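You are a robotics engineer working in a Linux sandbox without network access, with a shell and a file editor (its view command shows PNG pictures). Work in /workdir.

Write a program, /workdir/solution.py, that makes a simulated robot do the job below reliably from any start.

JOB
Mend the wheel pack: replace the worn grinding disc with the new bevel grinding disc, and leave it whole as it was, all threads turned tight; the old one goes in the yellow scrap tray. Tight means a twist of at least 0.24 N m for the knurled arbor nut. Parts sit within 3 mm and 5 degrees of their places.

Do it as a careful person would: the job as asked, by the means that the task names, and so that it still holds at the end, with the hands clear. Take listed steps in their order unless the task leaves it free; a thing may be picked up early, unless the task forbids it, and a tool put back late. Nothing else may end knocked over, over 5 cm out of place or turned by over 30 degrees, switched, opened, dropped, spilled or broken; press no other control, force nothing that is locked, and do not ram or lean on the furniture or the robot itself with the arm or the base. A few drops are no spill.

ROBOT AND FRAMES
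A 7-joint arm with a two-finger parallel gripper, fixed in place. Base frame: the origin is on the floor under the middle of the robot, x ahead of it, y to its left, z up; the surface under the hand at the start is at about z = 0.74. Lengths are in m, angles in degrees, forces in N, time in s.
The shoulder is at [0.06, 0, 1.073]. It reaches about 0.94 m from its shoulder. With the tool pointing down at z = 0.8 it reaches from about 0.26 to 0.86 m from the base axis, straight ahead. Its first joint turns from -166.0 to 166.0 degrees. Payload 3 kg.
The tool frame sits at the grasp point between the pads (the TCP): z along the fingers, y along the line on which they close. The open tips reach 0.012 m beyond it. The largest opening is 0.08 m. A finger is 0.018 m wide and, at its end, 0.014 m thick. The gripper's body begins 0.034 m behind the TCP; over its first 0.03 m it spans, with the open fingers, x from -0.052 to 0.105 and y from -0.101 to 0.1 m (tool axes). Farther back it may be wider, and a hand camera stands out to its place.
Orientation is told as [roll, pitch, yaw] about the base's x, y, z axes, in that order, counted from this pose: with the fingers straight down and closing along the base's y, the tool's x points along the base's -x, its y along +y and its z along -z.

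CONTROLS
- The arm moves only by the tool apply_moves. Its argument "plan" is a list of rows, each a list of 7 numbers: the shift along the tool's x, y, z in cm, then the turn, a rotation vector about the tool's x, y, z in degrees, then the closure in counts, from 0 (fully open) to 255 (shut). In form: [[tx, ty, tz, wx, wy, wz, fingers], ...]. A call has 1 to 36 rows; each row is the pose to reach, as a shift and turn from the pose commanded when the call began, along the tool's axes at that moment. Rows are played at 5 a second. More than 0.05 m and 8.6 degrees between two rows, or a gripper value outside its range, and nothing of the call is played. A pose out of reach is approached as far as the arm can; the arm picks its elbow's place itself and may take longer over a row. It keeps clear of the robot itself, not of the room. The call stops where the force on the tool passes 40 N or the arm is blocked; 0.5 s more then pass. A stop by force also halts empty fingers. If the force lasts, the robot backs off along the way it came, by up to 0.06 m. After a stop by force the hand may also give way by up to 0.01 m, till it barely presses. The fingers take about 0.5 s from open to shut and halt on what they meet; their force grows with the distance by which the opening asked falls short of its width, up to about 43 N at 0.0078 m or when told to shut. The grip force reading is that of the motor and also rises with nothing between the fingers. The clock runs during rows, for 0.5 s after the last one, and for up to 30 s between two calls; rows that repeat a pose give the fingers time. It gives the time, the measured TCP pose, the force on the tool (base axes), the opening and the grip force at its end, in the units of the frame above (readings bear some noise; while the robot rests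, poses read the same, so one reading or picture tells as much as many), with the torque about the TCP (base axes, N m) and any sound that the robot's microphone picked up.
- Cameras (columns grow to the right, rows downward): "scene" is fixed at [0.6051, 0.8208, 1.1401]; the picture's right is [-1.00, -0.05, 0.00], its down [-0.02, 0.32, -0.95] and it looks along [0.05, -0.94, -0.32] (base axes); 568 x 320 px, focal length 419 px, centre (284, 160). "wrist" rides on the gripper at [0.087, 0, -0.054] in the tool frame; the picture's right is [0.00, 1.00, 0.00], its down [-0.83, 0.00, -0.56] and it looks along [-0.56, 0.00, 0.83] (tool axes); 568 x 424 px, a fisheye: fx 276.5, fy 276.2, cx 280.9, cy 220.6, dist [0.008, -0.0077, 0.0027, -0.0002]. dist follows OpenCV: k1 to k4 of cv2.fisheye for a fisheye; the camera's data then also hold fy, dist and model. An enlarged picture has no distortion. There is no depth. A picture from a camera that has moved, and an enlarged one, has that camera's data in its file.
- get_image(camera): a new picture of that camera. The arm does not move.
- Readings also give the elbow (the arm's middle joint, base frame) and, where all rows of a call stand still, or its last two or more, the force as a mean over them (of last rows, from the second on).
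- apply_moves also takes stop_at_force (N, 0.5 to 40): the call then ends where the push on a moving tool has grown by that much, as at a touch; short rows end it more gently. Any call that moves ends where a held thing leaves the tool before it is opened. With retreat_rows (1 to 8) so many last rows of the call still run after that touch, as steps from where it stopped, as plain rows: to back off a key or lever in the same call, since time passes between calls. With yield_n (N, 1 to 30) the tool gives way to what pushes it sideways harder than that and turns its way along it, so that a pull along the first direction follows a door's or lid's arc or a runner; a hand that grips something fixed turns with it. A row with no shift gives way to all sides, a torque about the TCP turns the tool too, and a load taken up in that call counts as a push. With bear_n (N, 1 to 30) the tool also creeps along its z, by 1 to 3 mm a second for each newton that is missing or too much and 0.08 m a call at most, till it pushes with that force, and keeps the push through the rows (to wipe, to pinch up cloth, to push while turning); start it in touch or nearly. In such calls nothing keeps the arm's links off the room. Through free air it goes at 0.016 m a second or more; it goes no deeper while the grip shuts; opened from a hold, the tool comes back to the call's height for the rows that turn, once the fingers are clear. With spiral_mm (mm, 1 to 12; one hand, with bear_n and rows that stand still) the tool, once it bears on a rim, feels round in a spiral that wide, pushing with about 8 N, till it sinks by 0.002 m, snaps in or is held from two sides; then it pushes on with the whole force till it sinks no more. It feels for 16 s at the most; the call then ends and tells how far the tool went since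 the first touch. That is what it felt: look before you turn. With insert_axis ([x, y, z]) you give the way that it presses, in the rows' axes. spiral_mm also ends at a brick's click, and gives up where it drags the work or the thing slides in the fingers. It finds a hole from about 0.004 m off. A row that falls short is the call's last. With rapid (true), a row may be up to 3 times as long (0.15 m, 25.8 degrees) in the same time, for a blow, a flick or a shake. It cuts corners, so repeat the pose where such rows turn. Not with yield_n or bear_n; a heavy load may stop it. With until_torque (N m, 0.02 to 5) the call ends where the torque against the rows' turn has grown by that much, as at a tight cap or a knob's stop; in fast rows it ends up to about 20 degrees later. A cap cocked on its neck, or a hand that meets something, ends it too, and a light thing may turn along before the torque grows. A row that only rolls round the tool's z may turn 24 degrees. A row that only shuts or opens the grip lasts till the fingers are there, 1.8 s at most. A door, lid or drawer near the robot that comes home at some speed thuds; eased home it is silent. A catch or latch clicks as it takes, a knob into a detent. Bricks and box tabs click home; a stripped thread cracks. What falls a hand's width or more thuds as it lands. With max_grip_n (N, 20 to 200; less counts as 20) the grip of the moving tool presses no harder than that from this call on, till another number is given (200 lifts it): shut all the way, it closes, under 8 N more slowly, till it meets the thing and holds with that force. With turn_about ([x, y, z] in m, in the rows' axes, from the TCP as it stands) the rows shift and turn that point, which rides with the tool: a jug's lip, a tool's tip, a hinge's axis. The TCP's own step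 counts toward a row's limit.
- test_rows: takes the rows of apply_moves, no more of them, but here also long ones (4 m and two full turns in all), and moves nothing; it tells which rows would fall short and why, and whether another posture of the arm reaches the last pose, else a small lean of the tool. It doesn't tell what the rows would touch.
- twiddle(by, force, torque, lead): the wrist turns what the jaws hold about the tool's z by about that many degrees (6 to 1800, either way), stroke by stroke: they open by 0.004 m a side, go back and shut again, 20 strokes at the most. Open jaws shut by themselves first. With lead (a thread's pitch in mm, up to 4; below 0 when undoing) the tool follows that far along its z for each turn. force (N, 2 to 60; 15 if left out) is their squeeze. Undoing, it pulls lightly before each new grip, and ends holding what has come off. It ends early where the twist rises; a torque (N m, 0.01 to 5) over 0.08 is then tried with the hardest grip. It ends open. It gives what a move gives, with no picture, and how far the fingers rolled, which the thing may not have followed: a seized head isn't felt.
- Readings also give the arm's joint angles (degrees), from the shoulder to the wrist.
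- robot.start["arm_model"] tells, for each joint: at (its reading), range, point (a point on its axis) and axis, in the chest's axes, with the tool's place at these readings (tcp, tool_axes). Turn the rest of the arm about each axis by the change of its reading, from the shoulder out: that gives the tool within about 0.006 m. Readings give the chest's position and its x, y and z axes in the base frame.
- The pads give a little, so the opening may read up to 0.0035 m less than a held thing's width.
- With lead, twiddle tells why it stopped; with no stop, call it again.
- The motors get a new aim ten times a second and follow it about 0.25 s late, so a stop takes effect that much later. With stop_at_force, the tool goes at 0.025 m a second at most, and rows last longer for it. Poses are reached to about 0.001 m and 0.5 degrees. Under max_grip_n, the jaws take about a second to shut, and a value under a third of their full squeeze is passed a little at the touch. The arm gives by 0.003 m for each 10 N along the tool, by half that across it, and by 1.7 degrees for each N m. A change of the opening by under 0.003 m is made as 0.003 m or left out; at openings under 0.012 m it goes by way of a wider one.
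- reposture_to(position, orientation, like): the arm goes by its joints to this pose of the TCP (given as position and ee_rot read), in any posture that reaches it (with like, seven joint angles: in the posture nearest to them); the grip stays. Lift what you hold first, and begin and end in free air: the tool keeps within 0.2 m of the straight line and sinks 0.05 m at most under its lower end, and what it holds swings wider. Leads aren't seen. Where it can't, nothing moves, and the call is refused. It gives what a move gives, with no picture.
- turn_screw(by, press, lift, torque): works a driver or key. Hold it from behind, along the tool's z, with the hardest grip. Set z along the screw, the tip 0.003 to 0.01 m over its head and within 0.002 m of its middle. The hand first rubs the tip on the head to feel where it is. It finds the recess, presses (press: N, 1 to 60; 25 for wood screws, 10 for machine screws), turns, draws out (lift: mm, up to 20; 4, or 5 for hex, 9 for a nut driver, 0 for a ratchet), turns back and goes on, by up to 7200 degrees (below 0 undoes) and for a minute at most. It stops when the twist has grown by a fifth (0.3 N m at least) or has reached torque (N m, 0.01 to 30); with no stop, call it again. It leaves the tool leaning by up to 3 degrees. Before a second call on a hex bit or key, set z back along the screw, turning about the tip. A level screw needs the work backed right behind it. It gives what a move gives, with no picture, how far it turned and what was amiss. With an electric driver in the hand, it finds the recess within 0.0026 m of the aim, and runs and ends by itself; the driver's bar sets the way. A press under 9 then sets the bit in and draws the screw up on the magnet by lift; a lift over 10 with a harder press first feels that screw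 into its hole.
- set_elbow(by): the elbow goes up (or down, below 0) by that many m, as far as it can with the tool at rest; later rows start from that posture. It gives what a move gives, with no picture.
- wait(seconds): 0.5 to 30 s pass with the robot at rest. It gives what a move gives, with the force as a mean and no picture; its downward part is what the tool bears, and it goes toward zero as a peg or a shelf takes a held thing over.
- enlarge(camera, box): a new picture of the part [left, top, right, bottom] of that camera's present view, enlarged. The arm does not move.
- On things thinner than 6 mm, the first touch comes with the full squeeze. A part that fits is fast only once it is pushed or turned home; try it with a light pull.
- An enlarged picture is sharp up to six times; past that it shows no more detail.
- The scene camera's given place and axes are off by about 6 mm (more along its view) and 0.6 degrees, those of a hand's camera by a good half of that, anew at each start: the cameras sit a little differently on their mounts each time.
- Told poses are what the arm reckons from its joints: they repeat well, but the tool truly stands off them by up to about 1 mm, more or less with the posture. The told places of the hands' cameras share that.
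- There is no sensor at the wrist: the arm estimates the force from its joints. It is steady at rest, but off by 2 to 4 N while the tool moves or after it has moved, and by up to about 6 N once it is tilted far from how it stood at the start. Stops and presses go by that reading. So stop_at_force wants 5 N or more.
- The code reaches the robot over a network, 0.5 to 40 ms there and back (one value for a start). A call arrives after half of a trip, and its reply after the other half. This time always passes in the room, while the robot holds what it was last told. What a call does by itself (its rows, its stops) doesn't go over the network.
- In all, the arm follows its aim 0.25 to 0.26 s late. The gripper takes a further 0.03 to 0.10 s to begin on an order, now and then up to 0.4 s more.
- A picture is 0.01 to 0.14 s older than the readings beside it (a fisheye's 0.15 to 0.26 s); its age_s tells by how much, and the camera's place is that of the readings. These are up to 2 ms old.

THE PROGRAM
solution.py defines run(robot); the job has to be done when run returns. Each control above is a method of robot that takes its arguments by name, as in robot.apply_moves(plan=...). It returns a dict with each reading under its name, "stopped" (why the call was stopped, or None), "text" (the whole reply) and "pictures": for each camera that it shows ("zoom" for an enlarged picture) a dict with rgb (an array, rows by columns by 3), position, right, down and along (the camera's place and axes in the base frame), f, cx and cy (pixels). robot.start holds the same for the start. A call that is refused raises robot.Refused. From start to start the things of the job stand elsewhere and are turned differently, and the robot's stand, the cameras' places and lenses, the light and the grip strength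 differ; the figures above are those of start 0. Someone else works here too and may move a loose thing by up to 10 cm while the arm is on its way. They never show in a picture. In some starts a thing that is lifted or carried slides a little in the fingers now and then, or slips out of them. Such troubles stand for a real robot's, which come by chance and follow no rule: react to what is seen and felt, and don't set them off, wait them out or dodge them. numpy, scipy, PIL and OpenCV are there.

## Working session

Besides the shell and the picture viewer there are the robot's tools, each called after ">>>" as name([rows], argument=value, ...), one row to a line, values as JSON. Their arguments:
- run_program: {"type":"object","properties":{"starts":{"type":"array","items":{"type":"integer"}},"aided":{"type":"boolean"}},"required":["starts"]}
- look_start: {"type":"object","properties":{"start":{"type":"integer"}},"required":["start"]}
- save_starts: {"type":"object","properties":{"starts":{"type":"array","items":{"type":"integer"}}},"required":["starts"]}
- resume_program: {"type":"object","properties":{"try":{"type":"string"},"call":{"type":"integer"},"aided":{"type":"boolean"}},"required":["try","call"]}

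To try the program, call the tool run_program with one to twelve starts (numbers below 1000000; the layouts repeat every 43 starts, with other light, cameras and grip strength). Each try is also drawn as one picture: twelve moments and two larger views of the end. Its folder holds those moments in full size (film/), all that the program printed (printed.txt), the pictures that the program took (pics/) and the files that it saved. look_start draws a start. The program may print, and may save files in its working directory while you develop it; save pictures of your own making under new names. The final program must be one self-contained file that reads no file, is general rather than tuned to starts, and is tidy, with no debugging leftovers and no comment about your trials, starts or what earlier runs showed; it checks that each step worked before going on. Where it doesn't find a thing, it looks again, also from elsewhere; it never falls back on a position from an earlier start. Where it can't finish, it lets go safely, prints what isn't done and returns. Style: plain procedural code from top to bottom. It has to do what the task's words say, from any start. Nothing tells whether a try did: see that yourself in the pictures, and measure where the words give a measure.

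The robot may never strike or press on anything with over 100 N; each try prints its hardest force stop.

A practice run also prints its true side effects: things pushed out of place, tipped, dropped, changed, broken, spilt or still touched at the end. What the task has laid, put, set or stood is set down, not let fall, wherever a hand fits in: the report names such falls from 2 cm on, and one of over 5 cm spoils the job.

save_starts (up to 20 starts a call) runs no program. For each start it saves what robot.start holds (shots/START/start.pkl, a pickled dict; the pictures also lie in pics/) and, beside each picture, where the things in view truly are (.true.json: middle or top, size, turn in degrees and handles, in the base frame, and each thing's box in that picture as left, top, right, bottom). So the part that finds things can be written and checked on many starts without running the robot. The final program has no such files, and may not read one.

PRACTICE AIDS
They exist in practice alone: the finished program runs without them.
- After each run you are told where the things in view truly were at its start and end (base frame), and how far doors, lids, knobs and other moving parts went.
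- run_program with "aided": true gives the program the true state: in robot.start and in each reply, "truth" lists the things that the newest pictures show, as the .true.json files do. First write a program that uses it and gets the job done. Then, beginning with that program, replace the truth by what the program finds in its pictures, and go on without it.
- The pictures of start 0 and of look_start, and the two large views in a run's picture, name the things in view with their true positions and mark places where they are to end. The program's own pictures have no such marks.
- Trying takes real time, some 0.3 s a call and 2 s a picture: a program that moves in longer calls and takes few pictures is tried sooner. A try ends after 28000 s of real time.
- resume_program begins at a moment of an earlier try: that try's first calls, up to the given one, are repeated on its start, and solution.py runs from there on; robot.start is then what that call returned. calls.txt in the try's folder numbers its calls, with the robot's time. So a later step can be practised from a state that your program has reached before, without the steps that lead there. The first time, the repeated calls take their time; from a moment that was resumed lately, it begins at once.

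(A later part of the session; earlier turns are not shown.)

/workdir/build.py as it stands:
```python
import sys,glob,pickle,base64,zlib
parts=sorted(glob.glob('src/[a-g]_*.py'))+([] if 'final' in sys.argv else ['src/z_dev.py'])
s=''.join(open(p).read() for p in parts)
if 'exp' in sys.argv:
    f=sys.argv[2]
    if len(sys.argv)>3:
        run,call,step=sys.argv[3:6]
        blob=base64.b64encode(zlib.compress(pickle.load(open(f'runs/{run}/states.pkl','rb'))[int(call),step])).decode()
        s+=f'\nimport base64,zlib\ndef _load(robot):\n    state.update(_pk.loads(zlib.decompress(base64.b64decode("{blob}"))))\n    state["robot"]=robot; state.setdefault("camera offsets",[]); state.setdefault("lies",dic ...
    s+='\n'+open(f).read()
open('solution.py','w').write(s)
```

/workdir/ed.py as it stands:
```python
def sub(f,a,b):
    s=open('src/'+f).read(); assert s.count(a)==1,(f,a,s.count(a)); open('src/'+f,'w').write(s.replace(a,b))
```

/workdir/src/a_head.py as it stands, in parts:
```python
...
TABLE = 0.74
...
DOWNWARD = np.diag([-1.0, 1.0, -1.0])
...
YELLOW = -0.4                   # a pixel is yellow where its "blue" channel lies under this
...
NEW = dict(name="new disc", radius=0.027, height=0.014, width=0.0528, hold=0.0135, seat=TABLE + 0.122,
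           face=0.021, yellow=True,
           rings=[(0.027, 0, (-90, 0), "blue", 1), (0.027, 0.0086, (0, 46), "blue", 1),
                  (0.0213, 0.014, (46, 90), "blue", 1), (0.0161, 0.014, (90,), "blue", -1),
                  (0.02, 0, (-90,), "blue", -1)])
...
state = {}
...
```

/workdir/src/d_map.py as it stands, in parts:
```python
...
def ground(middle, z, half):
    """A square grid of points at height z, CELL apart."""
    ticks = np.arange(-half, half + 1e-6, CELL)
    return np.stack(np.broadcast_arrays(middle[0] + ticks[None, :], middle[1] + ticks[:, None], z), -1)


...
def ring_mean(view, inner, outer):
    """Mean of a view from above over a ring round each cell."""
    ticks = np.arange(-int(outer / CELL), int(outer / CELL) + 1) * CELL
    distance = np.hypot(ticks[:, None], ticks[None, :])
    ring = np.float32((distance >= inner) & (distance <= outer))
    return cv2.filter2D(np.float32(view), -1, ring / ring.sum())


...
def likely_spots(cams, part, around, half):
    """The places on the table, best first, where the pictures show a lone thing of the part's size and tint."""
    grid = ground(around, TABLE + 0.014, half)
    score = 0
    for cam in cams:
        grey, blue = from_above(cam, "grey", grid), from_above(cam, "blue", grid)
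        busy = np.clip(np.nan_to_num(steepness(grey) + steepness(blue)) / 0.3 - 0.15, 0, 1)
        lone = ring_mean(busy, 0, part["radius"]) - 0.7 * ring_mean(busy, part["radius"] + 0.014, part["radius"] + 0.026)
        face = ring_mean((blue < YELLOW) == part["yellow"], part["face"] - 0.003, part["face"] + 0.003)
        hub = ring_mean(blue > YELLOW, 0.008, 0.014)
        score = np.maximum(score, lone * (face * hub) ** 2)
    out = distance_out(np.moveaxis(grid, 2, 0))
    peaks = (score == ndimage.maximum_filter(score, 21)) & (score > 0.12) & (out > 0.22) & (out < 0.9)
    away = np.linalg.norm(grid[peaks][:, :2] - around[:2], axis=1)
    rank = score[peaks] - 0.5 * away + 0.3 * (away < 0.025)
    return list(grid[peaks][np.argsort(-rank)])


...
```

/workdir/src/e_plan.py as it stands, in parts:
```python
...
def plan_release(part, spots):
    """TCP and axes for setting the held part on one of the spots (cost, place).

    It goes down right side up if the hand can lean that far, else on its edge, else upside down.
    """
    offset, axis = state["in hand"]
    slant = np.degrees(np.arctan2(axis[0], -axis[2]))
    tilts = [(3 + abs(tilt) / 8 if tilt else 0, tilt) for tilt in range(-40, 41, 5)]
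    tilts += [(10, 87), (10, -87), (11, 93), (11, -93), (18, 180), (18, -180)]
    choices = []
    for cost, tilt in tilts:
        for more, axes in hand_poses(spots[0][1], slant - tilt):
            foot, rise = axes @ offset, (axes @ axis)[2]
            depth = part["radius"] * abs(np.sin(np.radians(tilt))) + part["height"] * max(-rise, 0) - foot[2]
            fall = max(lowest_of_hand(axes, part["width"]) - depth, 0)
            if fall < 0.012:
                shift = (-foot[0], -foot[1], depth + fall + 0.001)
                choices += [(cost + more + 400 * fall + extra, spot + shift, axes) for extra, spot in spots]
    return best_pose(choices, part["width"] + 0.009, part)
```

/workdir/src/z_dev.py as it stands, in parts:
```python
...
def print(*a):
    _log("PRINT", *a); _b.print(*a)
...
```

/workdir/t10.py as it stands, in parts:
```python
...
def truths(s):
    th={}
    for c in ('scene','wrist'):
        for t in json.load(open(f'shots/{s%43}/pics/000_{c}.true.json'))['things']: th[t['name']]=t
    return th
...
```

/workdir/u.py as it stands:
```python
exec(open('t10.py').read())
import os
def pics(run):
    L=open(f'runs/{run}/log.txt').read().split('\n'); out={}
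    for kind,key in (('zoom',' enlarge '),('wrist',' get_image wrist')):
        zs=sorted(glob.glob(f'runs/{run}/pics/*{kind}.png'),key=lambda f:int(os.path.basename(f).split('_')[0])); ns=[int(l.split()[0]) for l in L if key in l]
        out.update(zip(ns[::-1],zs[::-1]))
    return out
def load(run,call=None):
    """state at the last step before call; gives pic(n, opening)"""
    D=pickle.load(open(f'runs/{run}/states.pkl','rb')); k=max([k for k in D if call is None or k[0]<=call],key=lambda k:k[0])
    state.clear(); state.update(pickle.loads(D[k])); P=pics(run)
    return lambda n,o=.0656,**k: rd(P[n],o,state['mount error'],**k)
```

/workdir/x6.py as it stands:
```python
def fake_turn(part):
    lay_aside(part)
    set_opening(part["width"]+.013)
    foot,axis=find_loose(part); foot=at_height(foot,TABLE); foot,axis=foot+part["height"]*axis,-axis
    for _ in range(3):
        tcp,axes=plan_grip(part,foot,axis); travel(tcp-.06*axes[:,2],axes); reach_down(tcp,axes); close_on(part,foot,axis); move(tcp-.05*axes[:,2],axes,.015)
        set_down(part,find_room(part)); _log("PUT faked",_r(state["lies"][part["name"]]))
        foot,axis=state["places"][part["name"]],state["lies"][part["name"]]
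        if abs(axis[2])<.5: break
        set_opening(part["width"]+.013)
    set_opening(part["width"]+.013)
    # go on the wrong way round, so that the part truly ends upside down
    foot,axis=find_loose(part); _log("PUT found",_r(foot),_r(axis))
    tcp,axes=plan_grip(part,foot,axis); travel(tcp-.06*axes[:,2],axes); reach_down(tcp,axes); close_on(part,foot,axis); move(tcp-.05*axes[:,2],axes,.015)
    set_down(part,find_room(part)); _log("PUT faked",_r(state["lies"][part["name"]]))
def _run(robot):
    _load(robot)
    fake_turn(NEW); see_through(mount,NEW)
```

View /workdir/runs/037_start0/film.png

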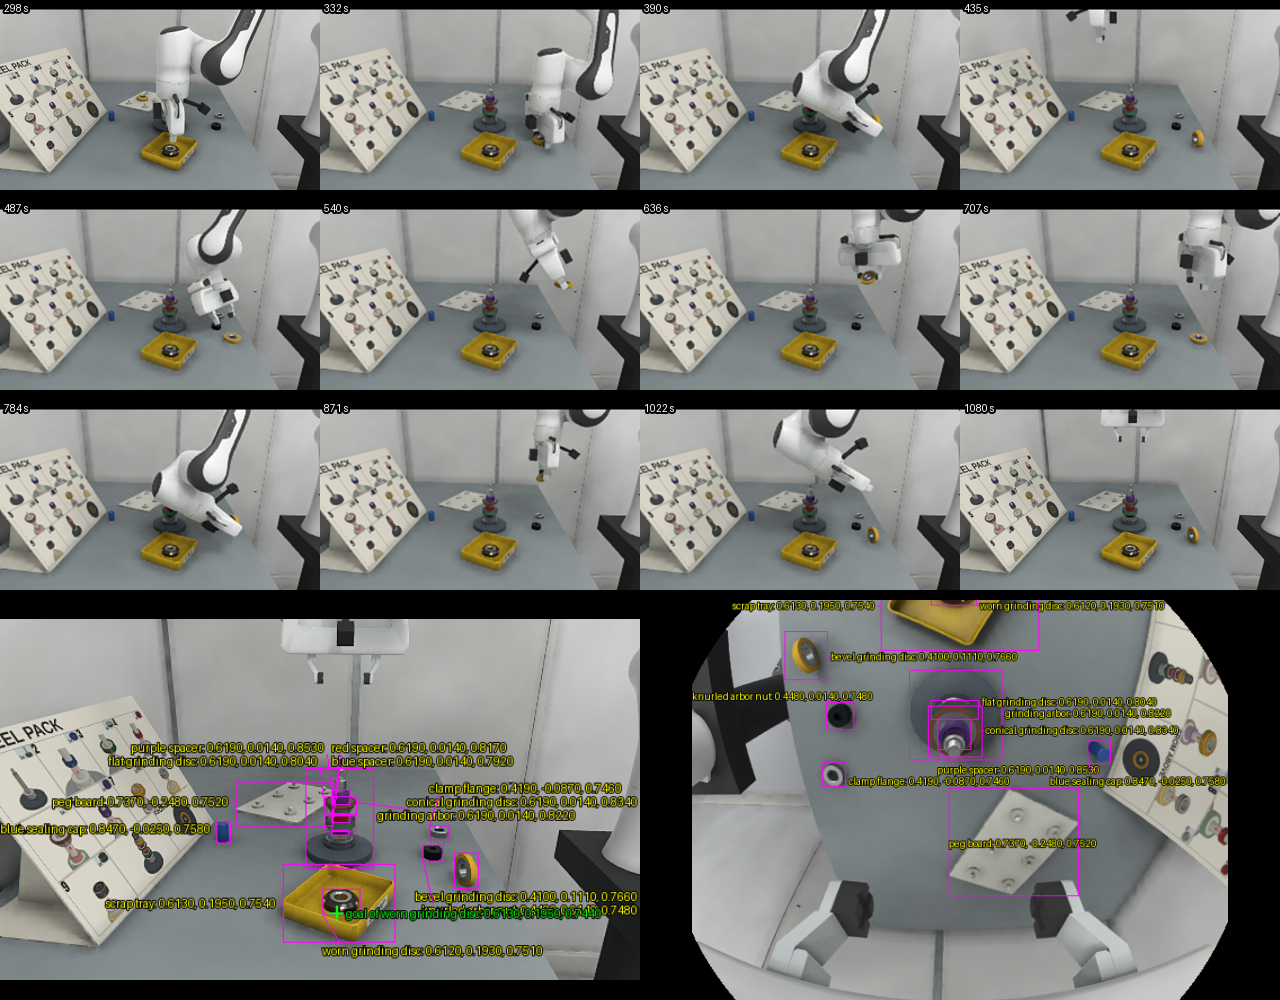

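```bash
cd /workdir && python - <<'E'
from ed import sub
sub('e_plan.py','tilts += [(10, 87), (10, -87), (11, 93), (11, -93), (18, 180), (18, -180)]','tilts += [(10, 91), (10, -91), (18, 180), (18, -180)]')
sub('d_map.py','''        lone = ring_mean(busy, 0, part["radius"]) - 0.7 * ring_mean(busy, part["radius"] + 0.014, part["radius"] + 0.026)
        face = ring_mean((blue < YELLOW) == part["yellow"], part["face"] - 0.003, part["face"] + 0.003)
        hub = ring_mean(blue > YELLOW, 0.008, 0.014)
        score = np.maximum(score, lone * (face * hub) ** 2)
''','''        lone = ring_mean(busy, 0, radius) - 0.7 * ring_mean(busy, radius + 0.014, radius + 0.026)
        tinted = (blue < YELLOW) == part["yellow"]
        flat = ring_mean(tinted, part["face"] - 0.003, part["face"] + 0.003) * ring_mean(blue > YELLOW, 0.008, 0.014)
        on_edge = np.minimum(ring_mean(tinted, 0, radius) / 0.3, 1)
        score = np.maximum(score, lone * np.maximum(flat ** 2, 0.4 * on_edge))
''')
sub('d_map.py','''    grid = ground(around, TABLE + 0.014, half)
    score = 0
''','''    grid = ground(around, TABLE + 0.014, half)
    radius, score = part["radius"], 0
''')
E
cat > t27.py <<'E'
exec(open('u.py').read())
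pic=load('037_start0',240)
L=open('runs/037_start0/log.txt').read().split('\n')
ns=[int(l.split()[0]) for l in L if 'get_image wrist' in l]
for n in [n for n in ns if 175<n<225]+ns[-7:]:
    c=pic(n); print(n,c['tool'][0],[s[:2].round(3).tolist() for s in likely_spots([c],NEW,np.array([.41,.12,.74]),.5)[:6]])
# survey pictures of whole runs
for run in sorted(glob.glob('runs/017_*'))+['runs/016_start0']:
    run=run[5:]; pic=load(run,100); L=open(f'runs/{run}/log.txt').read().split('\n'); ns=[int(l.split()[0]) for l in L if 'get_image wrist' in l]
    s=int(run.split('start')[1]); sp=likely_spots([pic(n,.08) for n in ns[1:4]],NEW,state['arbor'],.5)
    print(run,truths(s)['bevel grinding disc']['centre'],[s[:2].round(3).tolist() for s in sp[:3]])
E
python t27.py
```

```text
180 [0.4399 0.009  0.9443] [[0.54, 0.15], [0.584, 0.128], [0.608, 0.274], [0.614, 0.012], [0.596, 0.19], [0.644, 0.258]]
192 [0.422  0.1153 0.9446] [[0.406, 0.136], [0.538, 0.156], [0.612, 0.186], [0.69, 0.228], [0.636, 0.12], [0.634, 0.26]]
198 [0.4215 0.1157 1.0598] [[0.404, 0.134], [0.612, 0.188], [0.684, 0.226], [0.54, 0.156], [0.602, 0.268], [0.632, 0.116]]
203 [ 0.4949 -0.1455  1.0608] [[0.614, 0.186], [0.546, 0.15], [0.606, 0.274], [0.68, 0.236], [0.606, 0.114], [0.57, 0.21]]
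208 [0.4875 0.1669 1.0595] [[0.404, 0.132], [0.61, 0.188], [0.682, 0.226], [0.542, 0.158], [0.6, 0.268], [0.638, 0.122]]
213 [0.7186 0.0159 1.0597] [[0.376, 0.146], [0.544, 0.176], [0.592, 0.268], [0.622, 0.184], [0.646, 0.116], [0.568, 0.22]]
218 [0.413  0.1415 0.9431] [[0.406, 0.134], [0.54, 0.156], [0.598, 0.194], [0.69, 0.228], [0.606, 0.27], [0.602, 0.12]]
605 [0.4229 0.1154 0.9451] [[0.414, 0.108], [0.54, 0.154], [0.612, 0.186], [0.69, 0.228], [0.636, 0.12], [0.636, 0.26]]
610 [0.4216 0.1154 1.059 ] [[0.412, 0.108], [0.61, 0.186], [0.684, 0.226], [0.54, 0.156], [0.602, 0.268], [0.632, 0.118]]
615 [ 0.4948 -0.1467  1.0596] [[0.414, 0.106], [0.614, 0.186], [0.546, 0.15], [0.68, 0.238], [0.608, 0.272], [0.606, 0.114]]
620 [0.4872 0.167  1.0601] [[0.412, 0.106], [0.61, 0.188], [0.682, 0.226], [0.542, 0.158], [0.6, 0.266], [0.632, 0.118]]
625 [0.7173 0.0152 1.0598] [[0.396, 0.116], [0.544, 0.176], [0.592, 0.268], [0.622, 0.184], [0.646, 0.116], [0.57, 0.222]]
632 [0.6167 0.0139 1.0598] [[0.408, 0.114], [0.618, 0.184], [0.6, 0.27], [0.544, 0.158], [0.568, 0.212], [0.678, 0.234]]
638 [0.6191 0.0123 1.0596] [[0.408, 0.108], [0.57, 0.134], [0.648, 0.13]]
017_start1 [0.577, 0.369, 0.753] [[0.575, 0.368], [0.399, 0.618], [0.425, 0.674]]
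017_start15 [0.488, 0.499, 0.758] [[0.494, 0.507], [0.258, 0.567], [0.154, 0.621]]
017_start17 [0.5, 0.448, 0.751] [[0.501, 0.448], [0.301, 0.692], [0.393, 0.592]]
017_start2 [0.411, 0.391, 0.747] [[0.41, 0.389], [0.344, 0.439], [0.266, 0.545]]
017_start28 [0.479, 0.721, 0.747] [[0.476, 0.717], [0.252, 0.671], [0.286, 0.773]]
017_start41 [0.754, 0.288, 0.752] [[0.753, 0.286], [0.497, 0.72], [0.387, 0.772]]
017_start42 [0.453, 0.495, 0.747] [[0.451, 0.491], [0.395, 0.663], [0.333, 0.625]]
017_start6 [0.702, 0.381, 0.758] [[0.706, 0.385], [0.516, 0.693], [0.43, 0.767]]
016_start0 [0.755, -0.247, 0.759] [[0.761, -0.25], [0.607, 0.114], [0.583, 0.126]]
```

```bash
cd /workdir && python build.py exp x6.py 016_start0 108 mount && python -c "import solution" && echo ok
```

```text
ok
```

>>> resume_program(try="016_start0", call=108)

```text
start 0: the program ran to its end; ended at 547 s after 201 calls; force stops 0; side effects: none; picture: runs/038_start0/film.png
truly, at the start (base frame, m): grinding arbor middle [0.619, 0.014, 0.822], turned -79.0 degrees; blue spacer middle [0.619, 0.014, 0.792], turned -79.0 degrees; flat grinding disc middle [0.619, 0.014, 0.804], turned -79.0 degrees; red spacer middle [0.619, 0.014, 0.817], turned -79.0 degrees; conical grinding disc middle [0.619, 0.014, 0.834], turned -79.0 degrees; purple spacer middle [0.619, 0.014, 0.853], turned -79.0 degrees; bevel grinding disc middle [0.755, -0.247, 0.759], turned 98.0 degrees; clamp flange middle [0.619, 0.014, 0.882], turned -79.0 degrees; knurled arbor nut middle [0.619, 0.014, 0.896], turned -79.0 degrees; worn grinding disc middle [0.619, 0.014, 0.869], turned -79.0 degrees; yellow scrap tray top [0.613, 0.195, 0.744], turned -117.0 degrees
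truly, at the end (base frame, m): grinding arbor middle [0.619, 0.014, 0.822], turned -79.0 degrees; blue spacer middle [0.619, 0.014, 0.792], turned -79.0 degrees; flat grinding disc middle [0.619, 0.014, 0.804], turned -79.0 degrees; red spacer middle [0.619, 0.014, 0.817], turned -79.0 degrees; conical grinding disc middle [0.619, 0.014, 0.834], turned -79.0 degrees; purple spacer middle [0.619, 0.014, 0.853], turned -79.0 degrees; bevel grinding disc middle [0.619, 0.014, 0.869], turned 70.0 degrees; clamp flange middle [0.419, -0.087, 0.746], turned -94.0 degrees; knurled arbor nut middle [0.448, 0.014, 0.748], turned -37.0 degrees; worn grinding disc middle [0.612, 0.193, 0.751], turned -71.0 degrees; yellow scrap tray top [0.613, 0.195, 0.744], turned -117.0 degrees; scrap tray middle [0.613, 0.195, 0.754], turned -117.0 degrees; blue sealing cap middle [0.847, -0.025, 0.758], turned -100.0 degrees; peg board middle [0.737, -0.248, 0.752], turned -115.0 degrees; leaflet middle [1.001, 0.099, 0.873], turned -95.0 degrees
Setback: the new disc sat askew in the fingers.
sim time 546.8 calls 309
```

```bash
cd /workdir && grep -n -E "STEP|PUT|PRINT|plan_|locate|measure_hold" runs/038_start0/log.txt | cut -c1-160 | sed -n 14,80p
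python build.py && python -c "import solution" && echo ok
```

```text
68:PUT faked [-0.0, -0.0, -1.0]
71:  > plan_grip ([0.522, -0.1291, 0.7564], 'spin 150 lean 33') 0.1s
84:  > measure_hold ([-2.4, 0.0, 4.7], [30.9, 0.1], False) 0.0s
86:  > plan_release ([0.4211, 0.1147, 0.7728], 'spin -1 lean 56') 0.1s
93:PUT faked [-0.9586, -0.2849, 0.0]
100:  > locate ('new disc', [0.4049, 0.1105, 0.7681], 'tilt 90.1 share 0.92', 'tint', True) 0.3s
102:PUT found [0.4183, 0.1145, 0.7681] [-0.9587, -0.2844, 0.0011]
104:  > plan_grip ([0.4087, 0.1117, 0.7731], 'spin -1 lean 0') 0.0s
114:  > measure_hold ([-9.9, -0.0, 4.6], [57.3, -0.0], False) 0.0s
116:  > plan_release ([0.4177, 0.1035, 0.7654], 'spin 10 lean 60') 0.1s
123:PUT faked [0.0, 0.0, 1.0]
124:STEP mount ['new disc'] call 214
125:STEP pick_up ['new disc'] call 214
133:  > locate ('new disc', [0.4093, 0.0998, 0.7552], 'tilt 178.8 share 1.00', 'tint', True) 0.2s
137:  > plan_grip ([0.4138, 0.0955, 0.7608], 'spin 121 lean 33') 0.2s
142:  > locate ('new disc', [0.4111, 0.0986, 0.7547], 'tilt 179.9 share 0.79', 'tint', True) 0.1s
148:  > measure_hold ([-1.6, -0.0, 7.7], [31.3, 0.1], False) 0.0s
149:STEP lay_aside ['new disc'] call 232
154:  > measure_hold ([-1.6, -0.0, 7.7], [31.3, 0.1], False) 0.0s
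156:  > plan_release ([0.4239, 0.1155, 0.7739], 'spin -1 lean 56') 0.1s
164:STEP pick_up ['new disc'] call 245
172:  > locate ('new disc', [0.421, 0.1071, 0.767], 'tilt 89.6 share 1.00', 'tint', True) 0.1s
176:  > plan_grip ([0.4114, 0.1043, 0.772], 'spin -0 lean 0') 0.0s
181:  > locate ('new disc', [0.4213, 0.1074, 0.7672], 'tilt 89.2 share 1.00', 'tint', True) 0.1s
190:  > measure_hold ([-10.1, -0.0, 5.3], [57.3, -0.1], False) 0.0s
192:  > plan_release ([0.4182, 0.1037, 0.7659], 'spin 10 lean 60') 0.1s
201:  > locate ('new disc', [0.421, 0.1081, 0.7408], 'tilt 0.5 share 1.00', 'tint', True) 0.1s
202:PRINT Setback: the new disc sat askew in the fingers.
203:STEP back_off [] call 277
206:STEP mount ['new disc'] call 279
207:STEP pick_up ['new disc'] call 279
213:  > locate ('new disc', [0.4202, 0.1079, 0.7409], 'tilt 0.5 share 1.00', 'tint', True) 0.1s
216:  > plan_grip ([0.4201, 0.1079, 0.7546], 'spin -0 lean 0') 0.0s
220:  > locate ('new disc', [0.4205, 0.1081, 0.741], 'tilt 0.3 share 1.00', 'tint', True) 0.1s
226:  > locate ('new disc', [0.4204, 0.108, 0.7912], 'tilt 0.8 share 0.88', 'tint', True) 0.2s
228:  > measure_hold ([0.0, 0.0, 12.7], [-0.0, -0.0], np.True_) 0.2s
232:  > locate ('purple spacer', [0.6191, 0.0145, 0.8444], 'tilt 0.0 share 1.00', 'tint', True) 0.0s
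235:  > locate ('new disc', [0.6176, 0.0133, 0.9324], 'tilt 0.8 share 0.93', 'tint', True) 0.1s
237:  > measure_hold ([0.0, 0.0, 12.8], [-0.0, -0.0], np.True_) 0.1s
244:  > locate ('new disc', [0.6189, 0.0145, 0.8633], 'tilt 0.0 share 1.00', 'tint', True) 0.0s
ok
```

>>> run_program(starts=[46])

```text
start 46: the program ran to its end; ended at 567 s after 345 calls; force stops 0; side effects: none; picture: runs/039_start46/film.png
truly, at the start (base frame, m): grinding arbor middle [0.454, 0.459, 0.822], turned -65.0 degrees; flat grinding disc middle [0.454, 0.459, 0.804], turned -65.0 degrees; red spacer middle [0.454, 0.459, 0.817], turned -65.0 degrees; conical grinding disc middle [0.454, 0.459, 0.834], turned -65.0 degrees; purple spacer middle [0.454, 0.459, 0.853], turned -65.0 degrees; bevel grinding disc middle [0.696, 0.308, 0.761], turned -140.0 degrees; clamp flange middle [0.454, 0.459, 0.882], turned -65.0 degrees; knurled arbor nut middle [0.454, 0.459, 0.896], turned -65.0 degrees; worn grinding disc middle [0.454, 0.459, 0.869], turned -65.0 degrees; yellow scrap tray top [0.405, 0.67, 0.744], turned -68.0 degrees
truly, at the end (base frame, m): grinding arbor middle [0.454, 0.459, 0.822], turned -64.0 degrees; flat grinding disc middle [0.454, 0.459, 0.804], turned -64.0 degrees; red spacer middle [0.454, 0.459, 0.817], turned -64.0 degrees; conical grinding disc middle [0.454, 0.459, 0.834], turned -64.0 degrees; purple spacer middle [0.454, 0.459, 0.853], turned -64.0 degrees; bevel grinding disc middle [0.454, 0.459, 0.869], turned -117.0 degrees; clamp flange middle [0.454, 0.459, 0.882], turned -64.0 degrees; knurled arbor nut middle [0.344, 0.329, 0.748], turned -39.0 degrees; worn grinding disc middle [0.406, 0.67, 0.751],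 turned -54.0 degrees; yellow scrap tray top [0.405, 0.67, 0.744], turned -68.0 degrees; scrap tray middle [0.405, 0.67, 0.754], turned -68.0 degrees; blue sealing cap middle [0.617, 0.581, 0.758], turned -55.0 degrees; peg board middle [0.713, 0.354, 0.752], turned -27.0 degrees
Setback: the fingers did not close on the arbor nut.
Setback: the arbor nut sat askew in the fingers.
Setback: the arbor nut sat askew in the fingers.
Setback: the arbor nut sat askew in the fingers.
Not done: screw the nut on; tighten the nut; check the result.
sim time 567.3 calls 345
```

```bash
cd /workdir && n=$(grep -n "STEP screw_on" runs/039_start46/log.txt | head -1 | cut -d: -f1); sed -n "$n,\$p" runs/039_start46/log.txt | cut -c1-210 | head -110
```

```text
STEP screw_on [] call 174
STEP pick_up ['arbor nut'] call 174
    175 t371 mv1 g108  [0.452, 0.4579, 0.9448] [0.1, 0.1, 49.5] F [-0.1, 0.8, -0.2] Tz 0.14 o 0.045 j [30, 19, 20, 114, -8, 48, 6] e-0.03  
    176 t373 mv5 g108  [0.3407, 0.3262, 0.9452] [0.2, -0.1, 49.5] F [0.0, -0.2, 0.0] Tz 0.05 o 0.045 j [28, -9, 22, 149, 6, 39, -4] e0.02  
    178 get_image wrist 
  > likely_spots [[0.34, 0.322, 0.754], [0.448, 0.466, 0.754], [0.426, 0.392, 0.754], [0.512, 0.488, 0.754]] 0.1s
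    180 enlarge wrist [238, 114, 320, 196]
  > locate ('arbor nut', [0.3404, 0.3261, 0.7407], 'tilt 1.6 share 0.82', 'tint', True) 2.5s
  > match_sides (0.161, [[0.6932, 0.3973], 62.5, 0.2645]) 0.4s
    181 test_rows every row is in reach
  > plan_grip ([0.3405, 0.3262, 0.7544], 'spin -0 lean 0') 0.0s
    182 t379 mv5 g108  [0.3408, 0.326, 0.8147] [-0.3, 0.0, 49.0] F [0.4, 0.3, -1.0] Tz -0.03 o 0.045 j [29, 13, 18, 150, -14, 18, 11] e-0.03  
    184 enlarge wrist [224, 177, 346, 299]
  > locate ('arbor nut', [0.3408, 0.3264, 0.7399], 'tilt 0.4 share 0.97', 'tint', True) 0.1s
    185 t381 mv2 g108  [0.3411, 0.3267, 0.7792] [0.0, -0.2, 49.5] F [2.2, -1.3, 0.0] Tz -0.04 o 0.045 j [32, 20, 13, 148, -20, 13, 14] e-0.04  
    186 t383 mv7 g108 7 [0.3411, 0.3265, 0.7543] [0.4, 0.1, 49.4] F [0.1, 0.6, -1.4] Tz 0.0 o 0.045 j [34, 25, 10, 147, -22, 10, 16] e-0.04  
    187 t384 mv1 g255  [0.3407, 0.3265, 0.7541] [0.4, 0.2, 49.3] F [0.2, 0.8, -1.3] Tz 0.01 o 0.0 j [35, 25, 10, 147, -22, 10, 16] e-0.04  
PRINT Setback: the fingers did not close on the arbor nut.
STEP back_off [] call 187
    188 t385 mv1 g226  [0.3407, 0.3265, 0.7541] [0.4, 0.2, 49.3] F [0.2, 0.8, -1.3] Tz -0.01 o 0.01 j [35, 25, 10, 147, -22, 10, 16] e-0.04  
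    189 t390 mv20 g226  [0.3402, 0.3267, 0.9451] [0.4, 0.2, 49.2] F [-0.3, 1.9, -0.7] Tz 0.13 o 0.01 j [25, -9, 25, 149, 6, 40, -5] e0.02  
STEP screw_on [] call 189
STEP pick_up ['arbor nut'] call 189
    190 t391 mv1 g108  [0.34, 0.3266, 0.945] [0.4, 0.2, 49.2] F [-0.7, 1.8, -1.1] Tz 0.16 o 0.046 j [25, -9, 25, 149, 6, 40, -5] e0.02  
    192 get_image wrist 
  > likely_spots [[0.253, 0.338, 0.754], [0.449, 0.466, 0.754], [0.427, 0.392, 0.754], [0.517, 0.494, 0.754]] 0.1s
    194 enlarge wrist [319, 70, 403, 154]
  > locate ('arbor nut', [0.2455, 0.3361, 0.7408], 'tilt 1.4 share 0.80', 'tint', True) 2.3s
    195 t396 mv3 g108  [0.2451, 0.3366, 0.9449] [-0.5, -0.1, 61.1] F [-1.0, 1.4, 1.0] Tz 0.11 o 0.046 j [34, -18, 29, 157, 13, 40, -9] e0.05  
    197 get_image wrist 
    199 enlarge wrist [242, 115, 324, 197]
  > locate ('arbor nut', [0.2454, 0.3359, 0.741], 'tilt 1.5 share 0.81', 'tint', True) 2.2s
  > match_sides (0.161, [[0.0419, 0.3246], 135.0, 0.2528]) 0.3s
    200 test_rows every row is in reach
  > plan_grip ([0.2455, 0.336, 0.7548], 'spin -0 lean 0') 0.0s
    201 t402 mv5 g108  [0.2442, 0.3364, 0.8142] [-0.2, -0.1, 61.0] F [0.3, 0.1, 1.9] Tz -0.01 o 0.046 j [31, 9, 27, 158, -17, 14, 13] e-0.03  
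    203 enlarge wrist [220, 179, 342, 301]
  > locate ('arbor nut', [0.2454, 0.3364, 0.7396], 'tilt 0.4 share 0.98', 'tint', True) 0.1s
    204 t404 mv2 g108  [0.2446, 0.3367, 0.7792] [0.1, 0.0, 61.1] F [-0.4, -0.3, 0.1] Tz -0.08 o 0.046 j [38, 17, 17, 156, -29, 10, 21] e-0.04  
    205 t405 mv1 g108  [0.2461, 0.3363, 0.7793] [0.2, 0.0, 61.0] F [0.4, -0.5, -0.5] Tz -0.09 o 0.046 j [38, 17, 17, 156, -29, 10, 21] e-0.04  
    206 t407 mv7 g108 7 [0.245, 0.3366, 0.7551] [-0.2, -0.2, 61.1] F [-0.6, 1.3, -0.8] Tz 0.04 o 0.046 j [45, 22, 8, 154, -35, 6, 27] e-0.04  
    207 t408 mv1 g255  [0.2451, 0.3364, 0.755] [-0.3, -0.3, 61.1] F [-0.4, 1.0, -0.8] Tz 0.01 o 0.0335 j [45, 22, 8, 154, -35, 6, 27] e-0.04  
    208 t409 mv4 g255  [0.2457, 0.3361, 0.8048] [-0.1, 0.3, 61.0] F [0.0, 2.3, -1.3] Tz -0.04 o 0.0336 j [32, 11, 24, 157, -21, 14, 15] e-0.04  
    210 enlarge wrist [206, 248, 362, 404]
  > locate ('arbor nut', [0.2449, 0.3371, 0.7895], 'tilt 0.4 share 1.00', 'tint', True) 0.1s
  > sight ([-0.5, 1.1, 15.1], [-0.0, -0.3]) 0.1s
  > measure_hold ([0.0, 0.0, 14.9], [-0.0, -0.0], np.True_) 0.1s
    211 t412 mv5 g255  [0.2453, 0.3364, 0.9448] [-0.1, 0.3, 61.1] F [1.0, 0.4, -2.8] Tz 0.06 o 0.0335 j [31, -19, 32, 157, 15, 40, -11] e0.05  
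    212 t417 mv22 g255  [0.4432, 0.4522, 0.945] [0.1, -0.1, -137.9] F [-0.3, 0.7, -2.2] Tz 0.05 o 0.0335 j [24, 18, 27, 116, -11, 48, -165] e-0.04  
    213 t418 mv1 g255  [0.4515, 0.4567, 0.9448] [-0.1, 0.2, -130.7] F [-0.4, -0.1, -0.9] Tz 0.11 o 0.0335 j [23, 20, 27, 115, -12, 48, -172] e-0.04  
    215 enlarge wrist [222, 180, 344, 302]
  > locate ('clamp flange', [0.4516, 0.4565, 0.8753], 'tilt 0.0 share 0.94', 'tint', True) 0.0s
  > over_pack ([0.4516, 0.4565, 0.8753], [0.4519, 0.4568, 0.74]) 0.1s
    217 enlarge wrist [207, 250, 361, 404]
  > locate ('arbor nut', [0.4476, 0.4517, 0.9295], 'tilt 0.5 share 0.87', 'tint', True) 0.1s
  > sight ([-6.3, 0.2, 15.3], [-0.2, 0.1]) 0.2s
  > measure_hold ([-6.3, 0.2, 15.3], [-0.2, 0.1], False) 0.2s
STEP lay_aside ['arbor nut'] call 217
    218 t425 mv22 g255  [0.3497, 0.3359, 0.9456] [0.2, 0.2, 71.5] F [1.3, 1.8, 0.8] Tz 0.1 o 0.0336 j [28, -7, 22, 146, 4, 40, -25] e0.01  
    219 t426 mv3 g255  [0.3344, 0.3202, 0.9447] [-0.1, -0.2, 49.2] F [-0.1, 0.3, -0.7] Tz -0.05 o 0.0335 j [27, -11, 24, 151, 6, 39, -4] e0.02  
    221 get_image wrist 
    223 enlarge wrist [212, 260, 360, 408]
  > locate ('arbor nut', [0.3349, 0.3208, 0.9296], 'tilt 0.2 share 0.96', 'tint', True) 0.1s
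  > sight ([-0.4, 0.3, 15.3], [-0.1, -0.3]) 0.1s
  > measure_hold ([0.0, 0.0, 15.0], [-0.0, -0.0], np.True_) 0.1s
    224 test_rows every row is in reach
  > plan_release ([0.3419, 0.3268, 0.756], 'spin 0 lean 0') 0.1s
    225 t429 mv1 g255  [0.3417, 0.3269, 0.9447] [-0.1, -0.2, 49.3] F [-0.3, -0.9, -2.1] Tz 0.1 o 0.0335 j [26, -9, 24, 149, 5, 39, -4] e0.02  
    226 t430 mv5 g255  [0.3414, 0.327, 0.796] [0.2, 0.4, 48.7] F [0.0, -0.1, -0.8] Tz 0.06 o 0.0335 j [32, 17, 14, 149, -15, 16, 11] e-0.03  
    227 t431 mv1 g255  [0.3415, 0.3267, 0.7812] [0.1, -0.3, 49.3] F [-0.8, -0.5, -1.8] Tz 0.15 o 0.0335 j [34, 20, 12, 148, -18, 13, 13] e-0.03  
    228 t435 mv15 g255 6 [0.3422, 0.327, 0.755] [-0.2, 0.2, 49.3] F [0.1, 0.5, 1.6] Tz 0.16 o 0.0335 j [37, 24, 8, 146, -20, 10, 15] e-0.03 stopped in row 15: the force on the tool changed by as much as was ask
    229 t436 mv1 g120  [0.3422, 0.327, 0.755] [-0.2, 0.2, 49.3] F [0.0, 0.4, 1.4] Tz 0.17 o 0.0425 j [37, 24, 8, 146, -20, 10, 15] e-0.03  
    230 t437 mv3 g120  [0.3421, 0.3267, 0.8155] [0.1, -0.4, 49.3] F [0.4, 0.4, -0.1] Tz -0.07 o 0.0425 j [30, 13, 17, 150, -12, 17, 9] e-0.03  
    232 enlarge wrist [219, 173, 347, 301]
  > locate ('arbor nut', [0.3421, 0.3271, 0.7394], 'tilt 0.3 share 0.98', 'tint', True) 0.1s
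PRINT Setback: the arbor nut sat askew in the fingers.
STEP back_off [] call 232
    233 t439 mv1 g119  [0.3419, 0.3269, 0.8152] [0.1, -0.4, 49.3] F [0.4, 0.5, 0.1] Tz -0.07 o 0.0425 j [30, 13, 17, 150, -12, 17, 9] e-0.03  
    234 t442 mv13 g119  [0.3417, 0.3269, 0.9451] [0.1, -0.4, 49.3] F [0.4, -0.1, 1.0] Tz 0.21 o 0.0425 j [28, -9, 22, 149, 5, 39, -4] e0.02  
STEP screw_on [] call 234
STEP pick_up ['arbor nut'] call 234
    235 t443 mv1 g108  [0.3417, 0.3269, 0.9451] [0.1, -0.4, 49.3] F [0.4, -0.1, 0.9] Tz 0.2 o 0.0465 j [28, -9, 22, 149, 5, 39, -4] e0.02  
    237 get_image wrist 
  > likely_spots [[0.342, 0.323, 0.754], [0.448, 0.467, 0.754], [0.404, 0.405, 0.754], [0.444, 0.387, 0.754]] 0.1s
    239 enlarge wrist [239, 113, 321, 195]
  > locate ('arbor nut', [0.3419, 0.3266, 0.7404], 'tilt 1.4 share 0.81', 'tint', True) 2.2s
  > match_sides (0.161, [[0.7089, 0.3507], 153.0, 0.2602]) 0.4s
    240 test_rows every row is in reach
  > plan_grip ([0.342, 0.3267, 0.7542], 'spin -0 lean 0') 0.0s
    241 t449 mv5 g108  [0.341, 0.327, 0.8145] [0.0, 0.2, 49.3] F [-0.2, 0.6, 1.1] Tz -0.02 o 0.0465 j [29, 14, 18, 150, -13, 18, 10] e-0.03  
    243 enlarge wrist [223, 179, 345, 301]
  > locate ('arbor nut', [0.3419, 0.3269, 0.7397], 'tilt 0.5 share 0.98', 'tint', True) 0.0s
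    244 t451 mv2 g108  [0.3416, 0.3262, 0.7802] [0.0, 0.2, 49.2] F [-0.9, 1.3, 0.9] Tz -0.08 o 0.0465 j [32, 20, 13, 148, -19, 14, 14] e-0.03  
    245 t451 mv1 g108  [0.3418, 0.3267, 0.7787] [0.1, 0.2, 49.2] F [-0.2, 1.0, 0.9] Tz -0.13 o 0.0465 j [33, 20, 13, 148, -19, 13, 14] e-0.03  
    246 t453 mv7 g108 7 [0.3424, 0.3268, 0.7549] [-0.3, -0.1, 49.2] F [-0.4, 0.3, 0.8] Tz 0.15 o 0.0465 j [37, 24, 8, 146, -22, 10, 17] e-0.03  
    247 t454 mv1 g255  [0.3421, 0.3269, 0.755] [0.0, -0.5, 49.3] F [-0.9, 1.5, -0.3] Tz 0.16 o 0.0335 j [36, 24, 8, 147, -22, 9, 17] e-0.03  
    248 t456 mv4 g255  [0.3417, 0.3264, 0.8045] [0.0, 0.1, 49.2] F [-1.0, 0.8, 0.2] Tz 0.25 o 0.0335 j [30, 15, 17, 149, -15, 17, 11] e-0.03  
    250 enlarge wrist [208, 248, 364, 404]
  > locate ('arbor nut', [0.3416, 0.3268, 0.7897], 'tilt 0.3 share 0.99', 'tint', True) 0.0s
  > sight ([-0.1, 0.2, 14.7], [-0.3, -0.0]) 0.1s
  > measure_hold ([0.0, 0.0, 14.6], [-0.0, -0.0], np.True_) 0.1s
    251 t458 mv5 g255  [0.3413, 0.3273, 0.9443] [0.0, 0.1, 49.3] F [1.2, 0.3, -1.9] Tz -0.07 o 0.0335 j [26, -9, 24, 149, 6, 39, -4] e0.02  
    252 t463 mv22 g255  [0.4398, 0.4415, 0.9447] [0.0, 0.0, -152.8] F [-0.8, 0.1, -0.4] Tz -0.01 o 0.0335 j [22, 17, 28, 119, -11, 47, -151] e-0.04  
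    253 t464 mv3 g255  [0.4518, 0.457, 0.9459] [0.1, -0.1, -130.3] F [0.2, -2.0, -2.1] Tz 0.19 o 0.0335 j [20, 20, 31, 114, -14, 49, -171] e-0.05  
    255 enlarge wrist [224, 180, 346, 302]
  > locate ('clamp flange', [0.4515, 0.4565, 0.8757], 'tilt 0.0 share 0.95', 'tint', True) 0.0s
  > over_pack ([0.4515, 0.4565, 0.8757], [0.4517, 0.4567, 0.74]) 0.1s
    257 enlarge wrist [208, 249, 364, 405]
  > locate ('arbor nut', [0.4477, 0.4522, 0.9304], 'tilt 0.4 share 0.87', 'tint', True) 0.1s
  > sight ([-6.2, -0.0, 15.0], [-0.3, 0.3]) 0.2s
```

View /workdir/runs/039_start46/film.png

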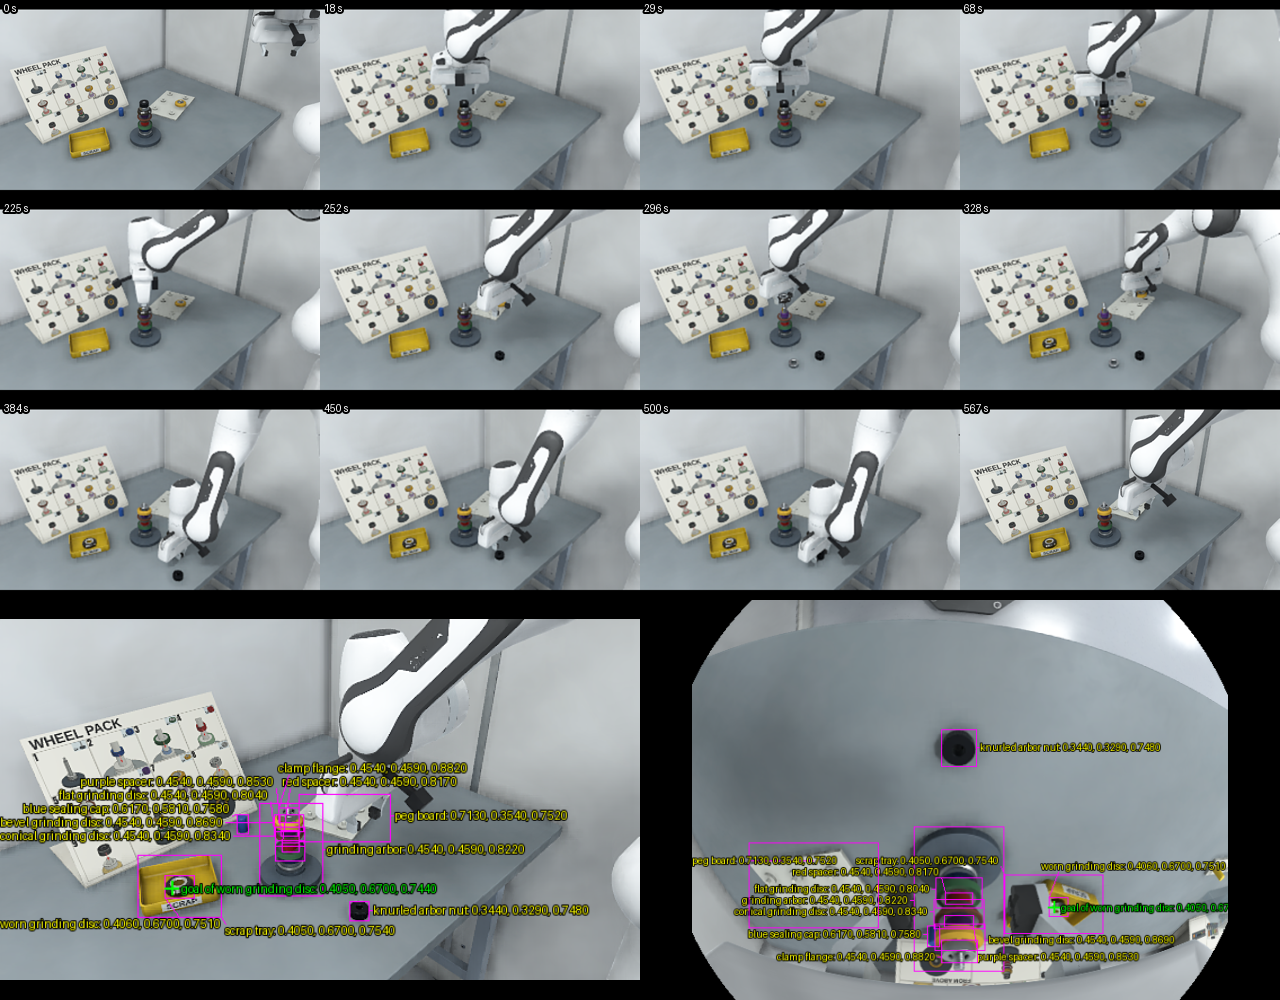

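```bash
cd /workdir && cat > t28.py <<'E'
exec(open('u.py').read())
import re
M=np.array([[0,1,0],[-.8264,0,-.563],[-.563,0,.8264]]).T
def table(run):
    L=open(f'runs/{run}/log.txt').read().split('\n'); P=pics(run); rows=[]; pose=None
    for l in L:
        m=re.search(r'(\[[-\d.]+, [-\d.]+, [-\d.]+\]) (\[[-\d.]+, [-\d.]+, [-\d.]+\]) F',l)
        if m: pose=(np.array(eval(m[1])),Rotation.from_euler('xyz',eval(m[2]),degrees=True).as_matrix()@DOWNWARD)
        if (' enlarge ' in l or 'get_image wrist' in l) and pose:
            c=json.load(open(P[int(l.split()[0])][:-4]+'.json')); rows.append((pose[0],pose[1],np.array(c['position']),np.stack([c['right'],c['down'],c['along']],1),'get_image' in l))
    return rows
for run in ['039_start46','024_start17','016_start0']+[r[5:] for r in sorted(glob.glob('runs/017_*'))]:
    R=table(run); A=np.vstack([np.hstack([a,np.eye(3)]) for _,a,_,_,_ in R]); y=np.concatenate([c-p for p,_,c,_,_ in R])
    Ap=np.vstack([A,[0,0,0,0,0,.3]]); x=np.linalg.lstsq(Ap,np.append(y,0),rcond=None)[0]
    w=[a.T@m for _,a,_,m,g in R if g]
    print(run,len(R),'mount',(x[:3]*1000).round(1),'bias',(x[3:]*1000).round(1),'rms %.2f'%(1000*np.std(A@x-y)),'along',np.mean(w,0)[:,2].round(3))
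r=[]
for s in range(46):
    S=pickle.load(open(f'shots/{s}/start.pkl','rb')); a=Rotation.from_euler('xyz',S['ee_rot'],degrees=True).as_matrix()@DOWNWARD
    r.append((np.array(S['pictures']['wrist']['position'])-S['position'])@a*1000)
print(np.array(r).round(1).tolist())
E
python t28.py; grep -E "calibrate|over_pack" runs/039_start46/log.txt
```

```text
039_start46 72 mount [ 83.5   0.  -48.1] bias [ 0.6 -1.4  0.3] rms 0.28 along [-0.562  0.     0.827]
024_start17 60 mount [ 86.6  -0.1 -53.1] bias [ 1.  -0.9 -0.2] rms 0.34 along [-0.563 -0.     0.826]
016_start0 46 mount [ 86.6  -0.1 -53.4] bias [-0.8 -0.6 -0.3] rms 0.30 along [-0.563  0.001  0.827]
017_start1 52 mount [ 86.6   0.1 -52.7] bias [ 0.4 -1.1  0.2] rms 0.32 along [-0.563 -0.     0.827]
017_start15 59 mount [ 86.6   0.1 -53.7] bias [ 1.1  0.1 -0.6] rms 0.35 along [-0.562 -0.001  0.827]
017_start17 44 mount [ 86.6  -0.1 -53. ] bias [ 1.1 -0.7 -0.1] rms 0.32 along [-0.563 -0.     0.826]
017_start2 46 mount [ 86.6   0.  -53.1] bias [ 0. -1. -0.] rms 0.34 along [-0.562  0.     0.827]
017_start28 59 mount [ 86.6   0.1 -53. ] bias [0.7 0.7 0.1] rms 0.32 along [-0.563  0.     0.827]
017_start41 56 mount [ 86.6  -0.  -53.4] bias [-1.1  0.7 -0.5] rms 0.32 along [-0.563  0.001  0.827]
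017_start42 64 mount [ 86.5  -0.1 -52.6] bias [ 0.  -1.3  0.2] rms 0.34 along [-0.563 -0.001  0.826]
017_start6 47 mount [ 86.6   0.1 -52.8] bias [-0.4  0.9  0.2] rms 0.34 along [-0.563  0.001  0.827]
[[87.5, -0.8, -53.1], [86.3, -1.1, -53.3], [86.6, -0.9, -53.3], [86.1, -0.9, -52.9], [86.3, 1.1, -53.1], [87.6, -0.1, -53.2], [87.0, 1.2, -53.1], [85.9, -0.8, -53.0], [87.2, -1.2, -52.8], [85.8, 1.0, -52.9], [85.6, -0.2, -53.1], [88.4, -0.7, -52.8], [86.1, 1.2, -52.9], [87.4, -1.3, -53.0], [86.8, 1.2, -53.2], [85.6, 0.0, -52.8], [88.1, 0.0, -53.0], [85.6, -0.9, -52.5], [86.3, 0.9, -53.0], [85.3, 0.1, -52.9], [85.5, 0.9, -52.9], [85.4, -0.8, -52.8], [85.6, -0.8, -52.9], [85.5, 0.5, -52.8], [86.5, 1.1, -53.3], [85.5, -0.4, -53.3], [87.1, 0.8, -52.8], [87.8, -0.6, -53.0], [86.3, 1.0, -53.1], [85.9, -1.4, -52.6], [88.0, -0.3, -53.0], [86.3, 1.0, -53.2], [87.9, 0.1, -52.8], [85.6, 0.1, -53.1], [87.2, -1.3, -52.8], [87.4, -1.1, -52.7], [87.1, 1.0, -52.9], [87.0, 1.1, -53.1], [87.1, 0.9, -53.1], [85.6, 0.0, -52.8], [85.9, -0.1, -52.6], [87.6, 0.7, -53.0], [86.6, -1.1, -52.5], [87.5, -0.5, -53.1], [87.1, 1.0, -52.9], [85.2, 0.0, -52.5]]
  > calibrate ([10.5, -2.3, -5.2, 0.1, 0.1, -0.2], [0.4522, 0.4574, 0.74]) 0.0s
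  > over_pack ([0.4522, 0.4579, 0.8877], [0.452, 0.4579, 0.74]) 0.1s
  > over_pack ([0.4519, 0.4576, 0.8752], [0.4515, 0.4571, 0.74]) 0.1s
  > over_pack ([0.4514, 0.457, 0.8622], [0.4515, 0.4571, 0.74]) 0.1s
  > over_pack ([0.452, 0.4577, 0.8437], [0.4519, 0.4575, 0.74]) 0.1s
  > over_pack ([0.4515, 0.457, 0.8628], [0.4518, 0.4574, 0.74]) 0.1s
  > over_pack ([0.4515, 0.4573, 0.8628], [0.4518, 0.4578, 0.74]) 0.1s
  > over_pack ([0.4521, 0.4573, 0.8756], [0.4519, 0.4571, 0.74]) 0.1s
  > over_pack ([0.4516, 0.4565, 0.8753], [0.4519, 0.4568, 0.74]) 0.1s
  > over_pack ([0.4515, 0.4565, 0.8757], [0.4517, 0.4567, 0.74]) 0.1s
  > over_pack ([0.4517, 0.4567, 0.8758], [0.4518, 0.4568, 0.74]) 0.1s
```

>>> save_starts(starts=[46,47,48,49,50,51,52,53,54,55,56,57,58,59,60,61,62,63,64,65])

```text
shots/46: start.pkl, pics/000_scene.true.json, pics/000_wrist.true.json
shots/47: start.pkl, pics/000_scene.true.json, pics/000_wrist.true.json
shots/48: start.pkl, pics/000_scene.true.json, pics/000_wrist.true.json
shots/49: start.pkl, pics/000_scene.true.json, pics/000_wrist.true.json
shots/50: start.pkl, pics/000_scene.true.json, pics/000_wrist.true.json
shots/51: start.pkl, pics/000_scene.true.json, pics/000_wrist.true.json
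shots/52: start.pkl, pics/000_scene.true.json, pics/000_wrist.true.json
shots/53: start.pkl, pics/000_scene.true.json, pics/000_wrist.true.json
shots/54: start.pkl, pics/000_scene.true.json, pics/000_wrist.true.json
shots/55: start.pkl, pics/000_scene.true.json, pics/000_wrist.true.json
shots/56: start.pkl, pics/000_scene.true.json, pics/000_wrist.true.json
shots/57: start.pkl, pics/000_scene.true.json, pics/000_wrist.true.json
shots/58: start.pkl, pics/000_scene.true.json, pics/000_wrist.true.json
shots/59: start.pkl, pics/000_scene.true.json, pics/000_wrist.true.json
shots/60: start.pkl, pics/000_scene.true.json, pics/000_wrist.true.json
shots/61: start.pkl, pics/000_scene.true.json, pics/000_wrist.true.json
shots/62: start.pkl, pics/000_scene.true.json, pics/000_wrist.true.json
shots/63: start.pkl, pics/000_scene.true.json, pics/000_wrist.true.json
shots/64: start.pkl, pics/000_scene.true.json, pics/000_wrist.true.json
shots/65: start.pkl, pics/000_scene.true.json, pics/000_wrist.true.json
```

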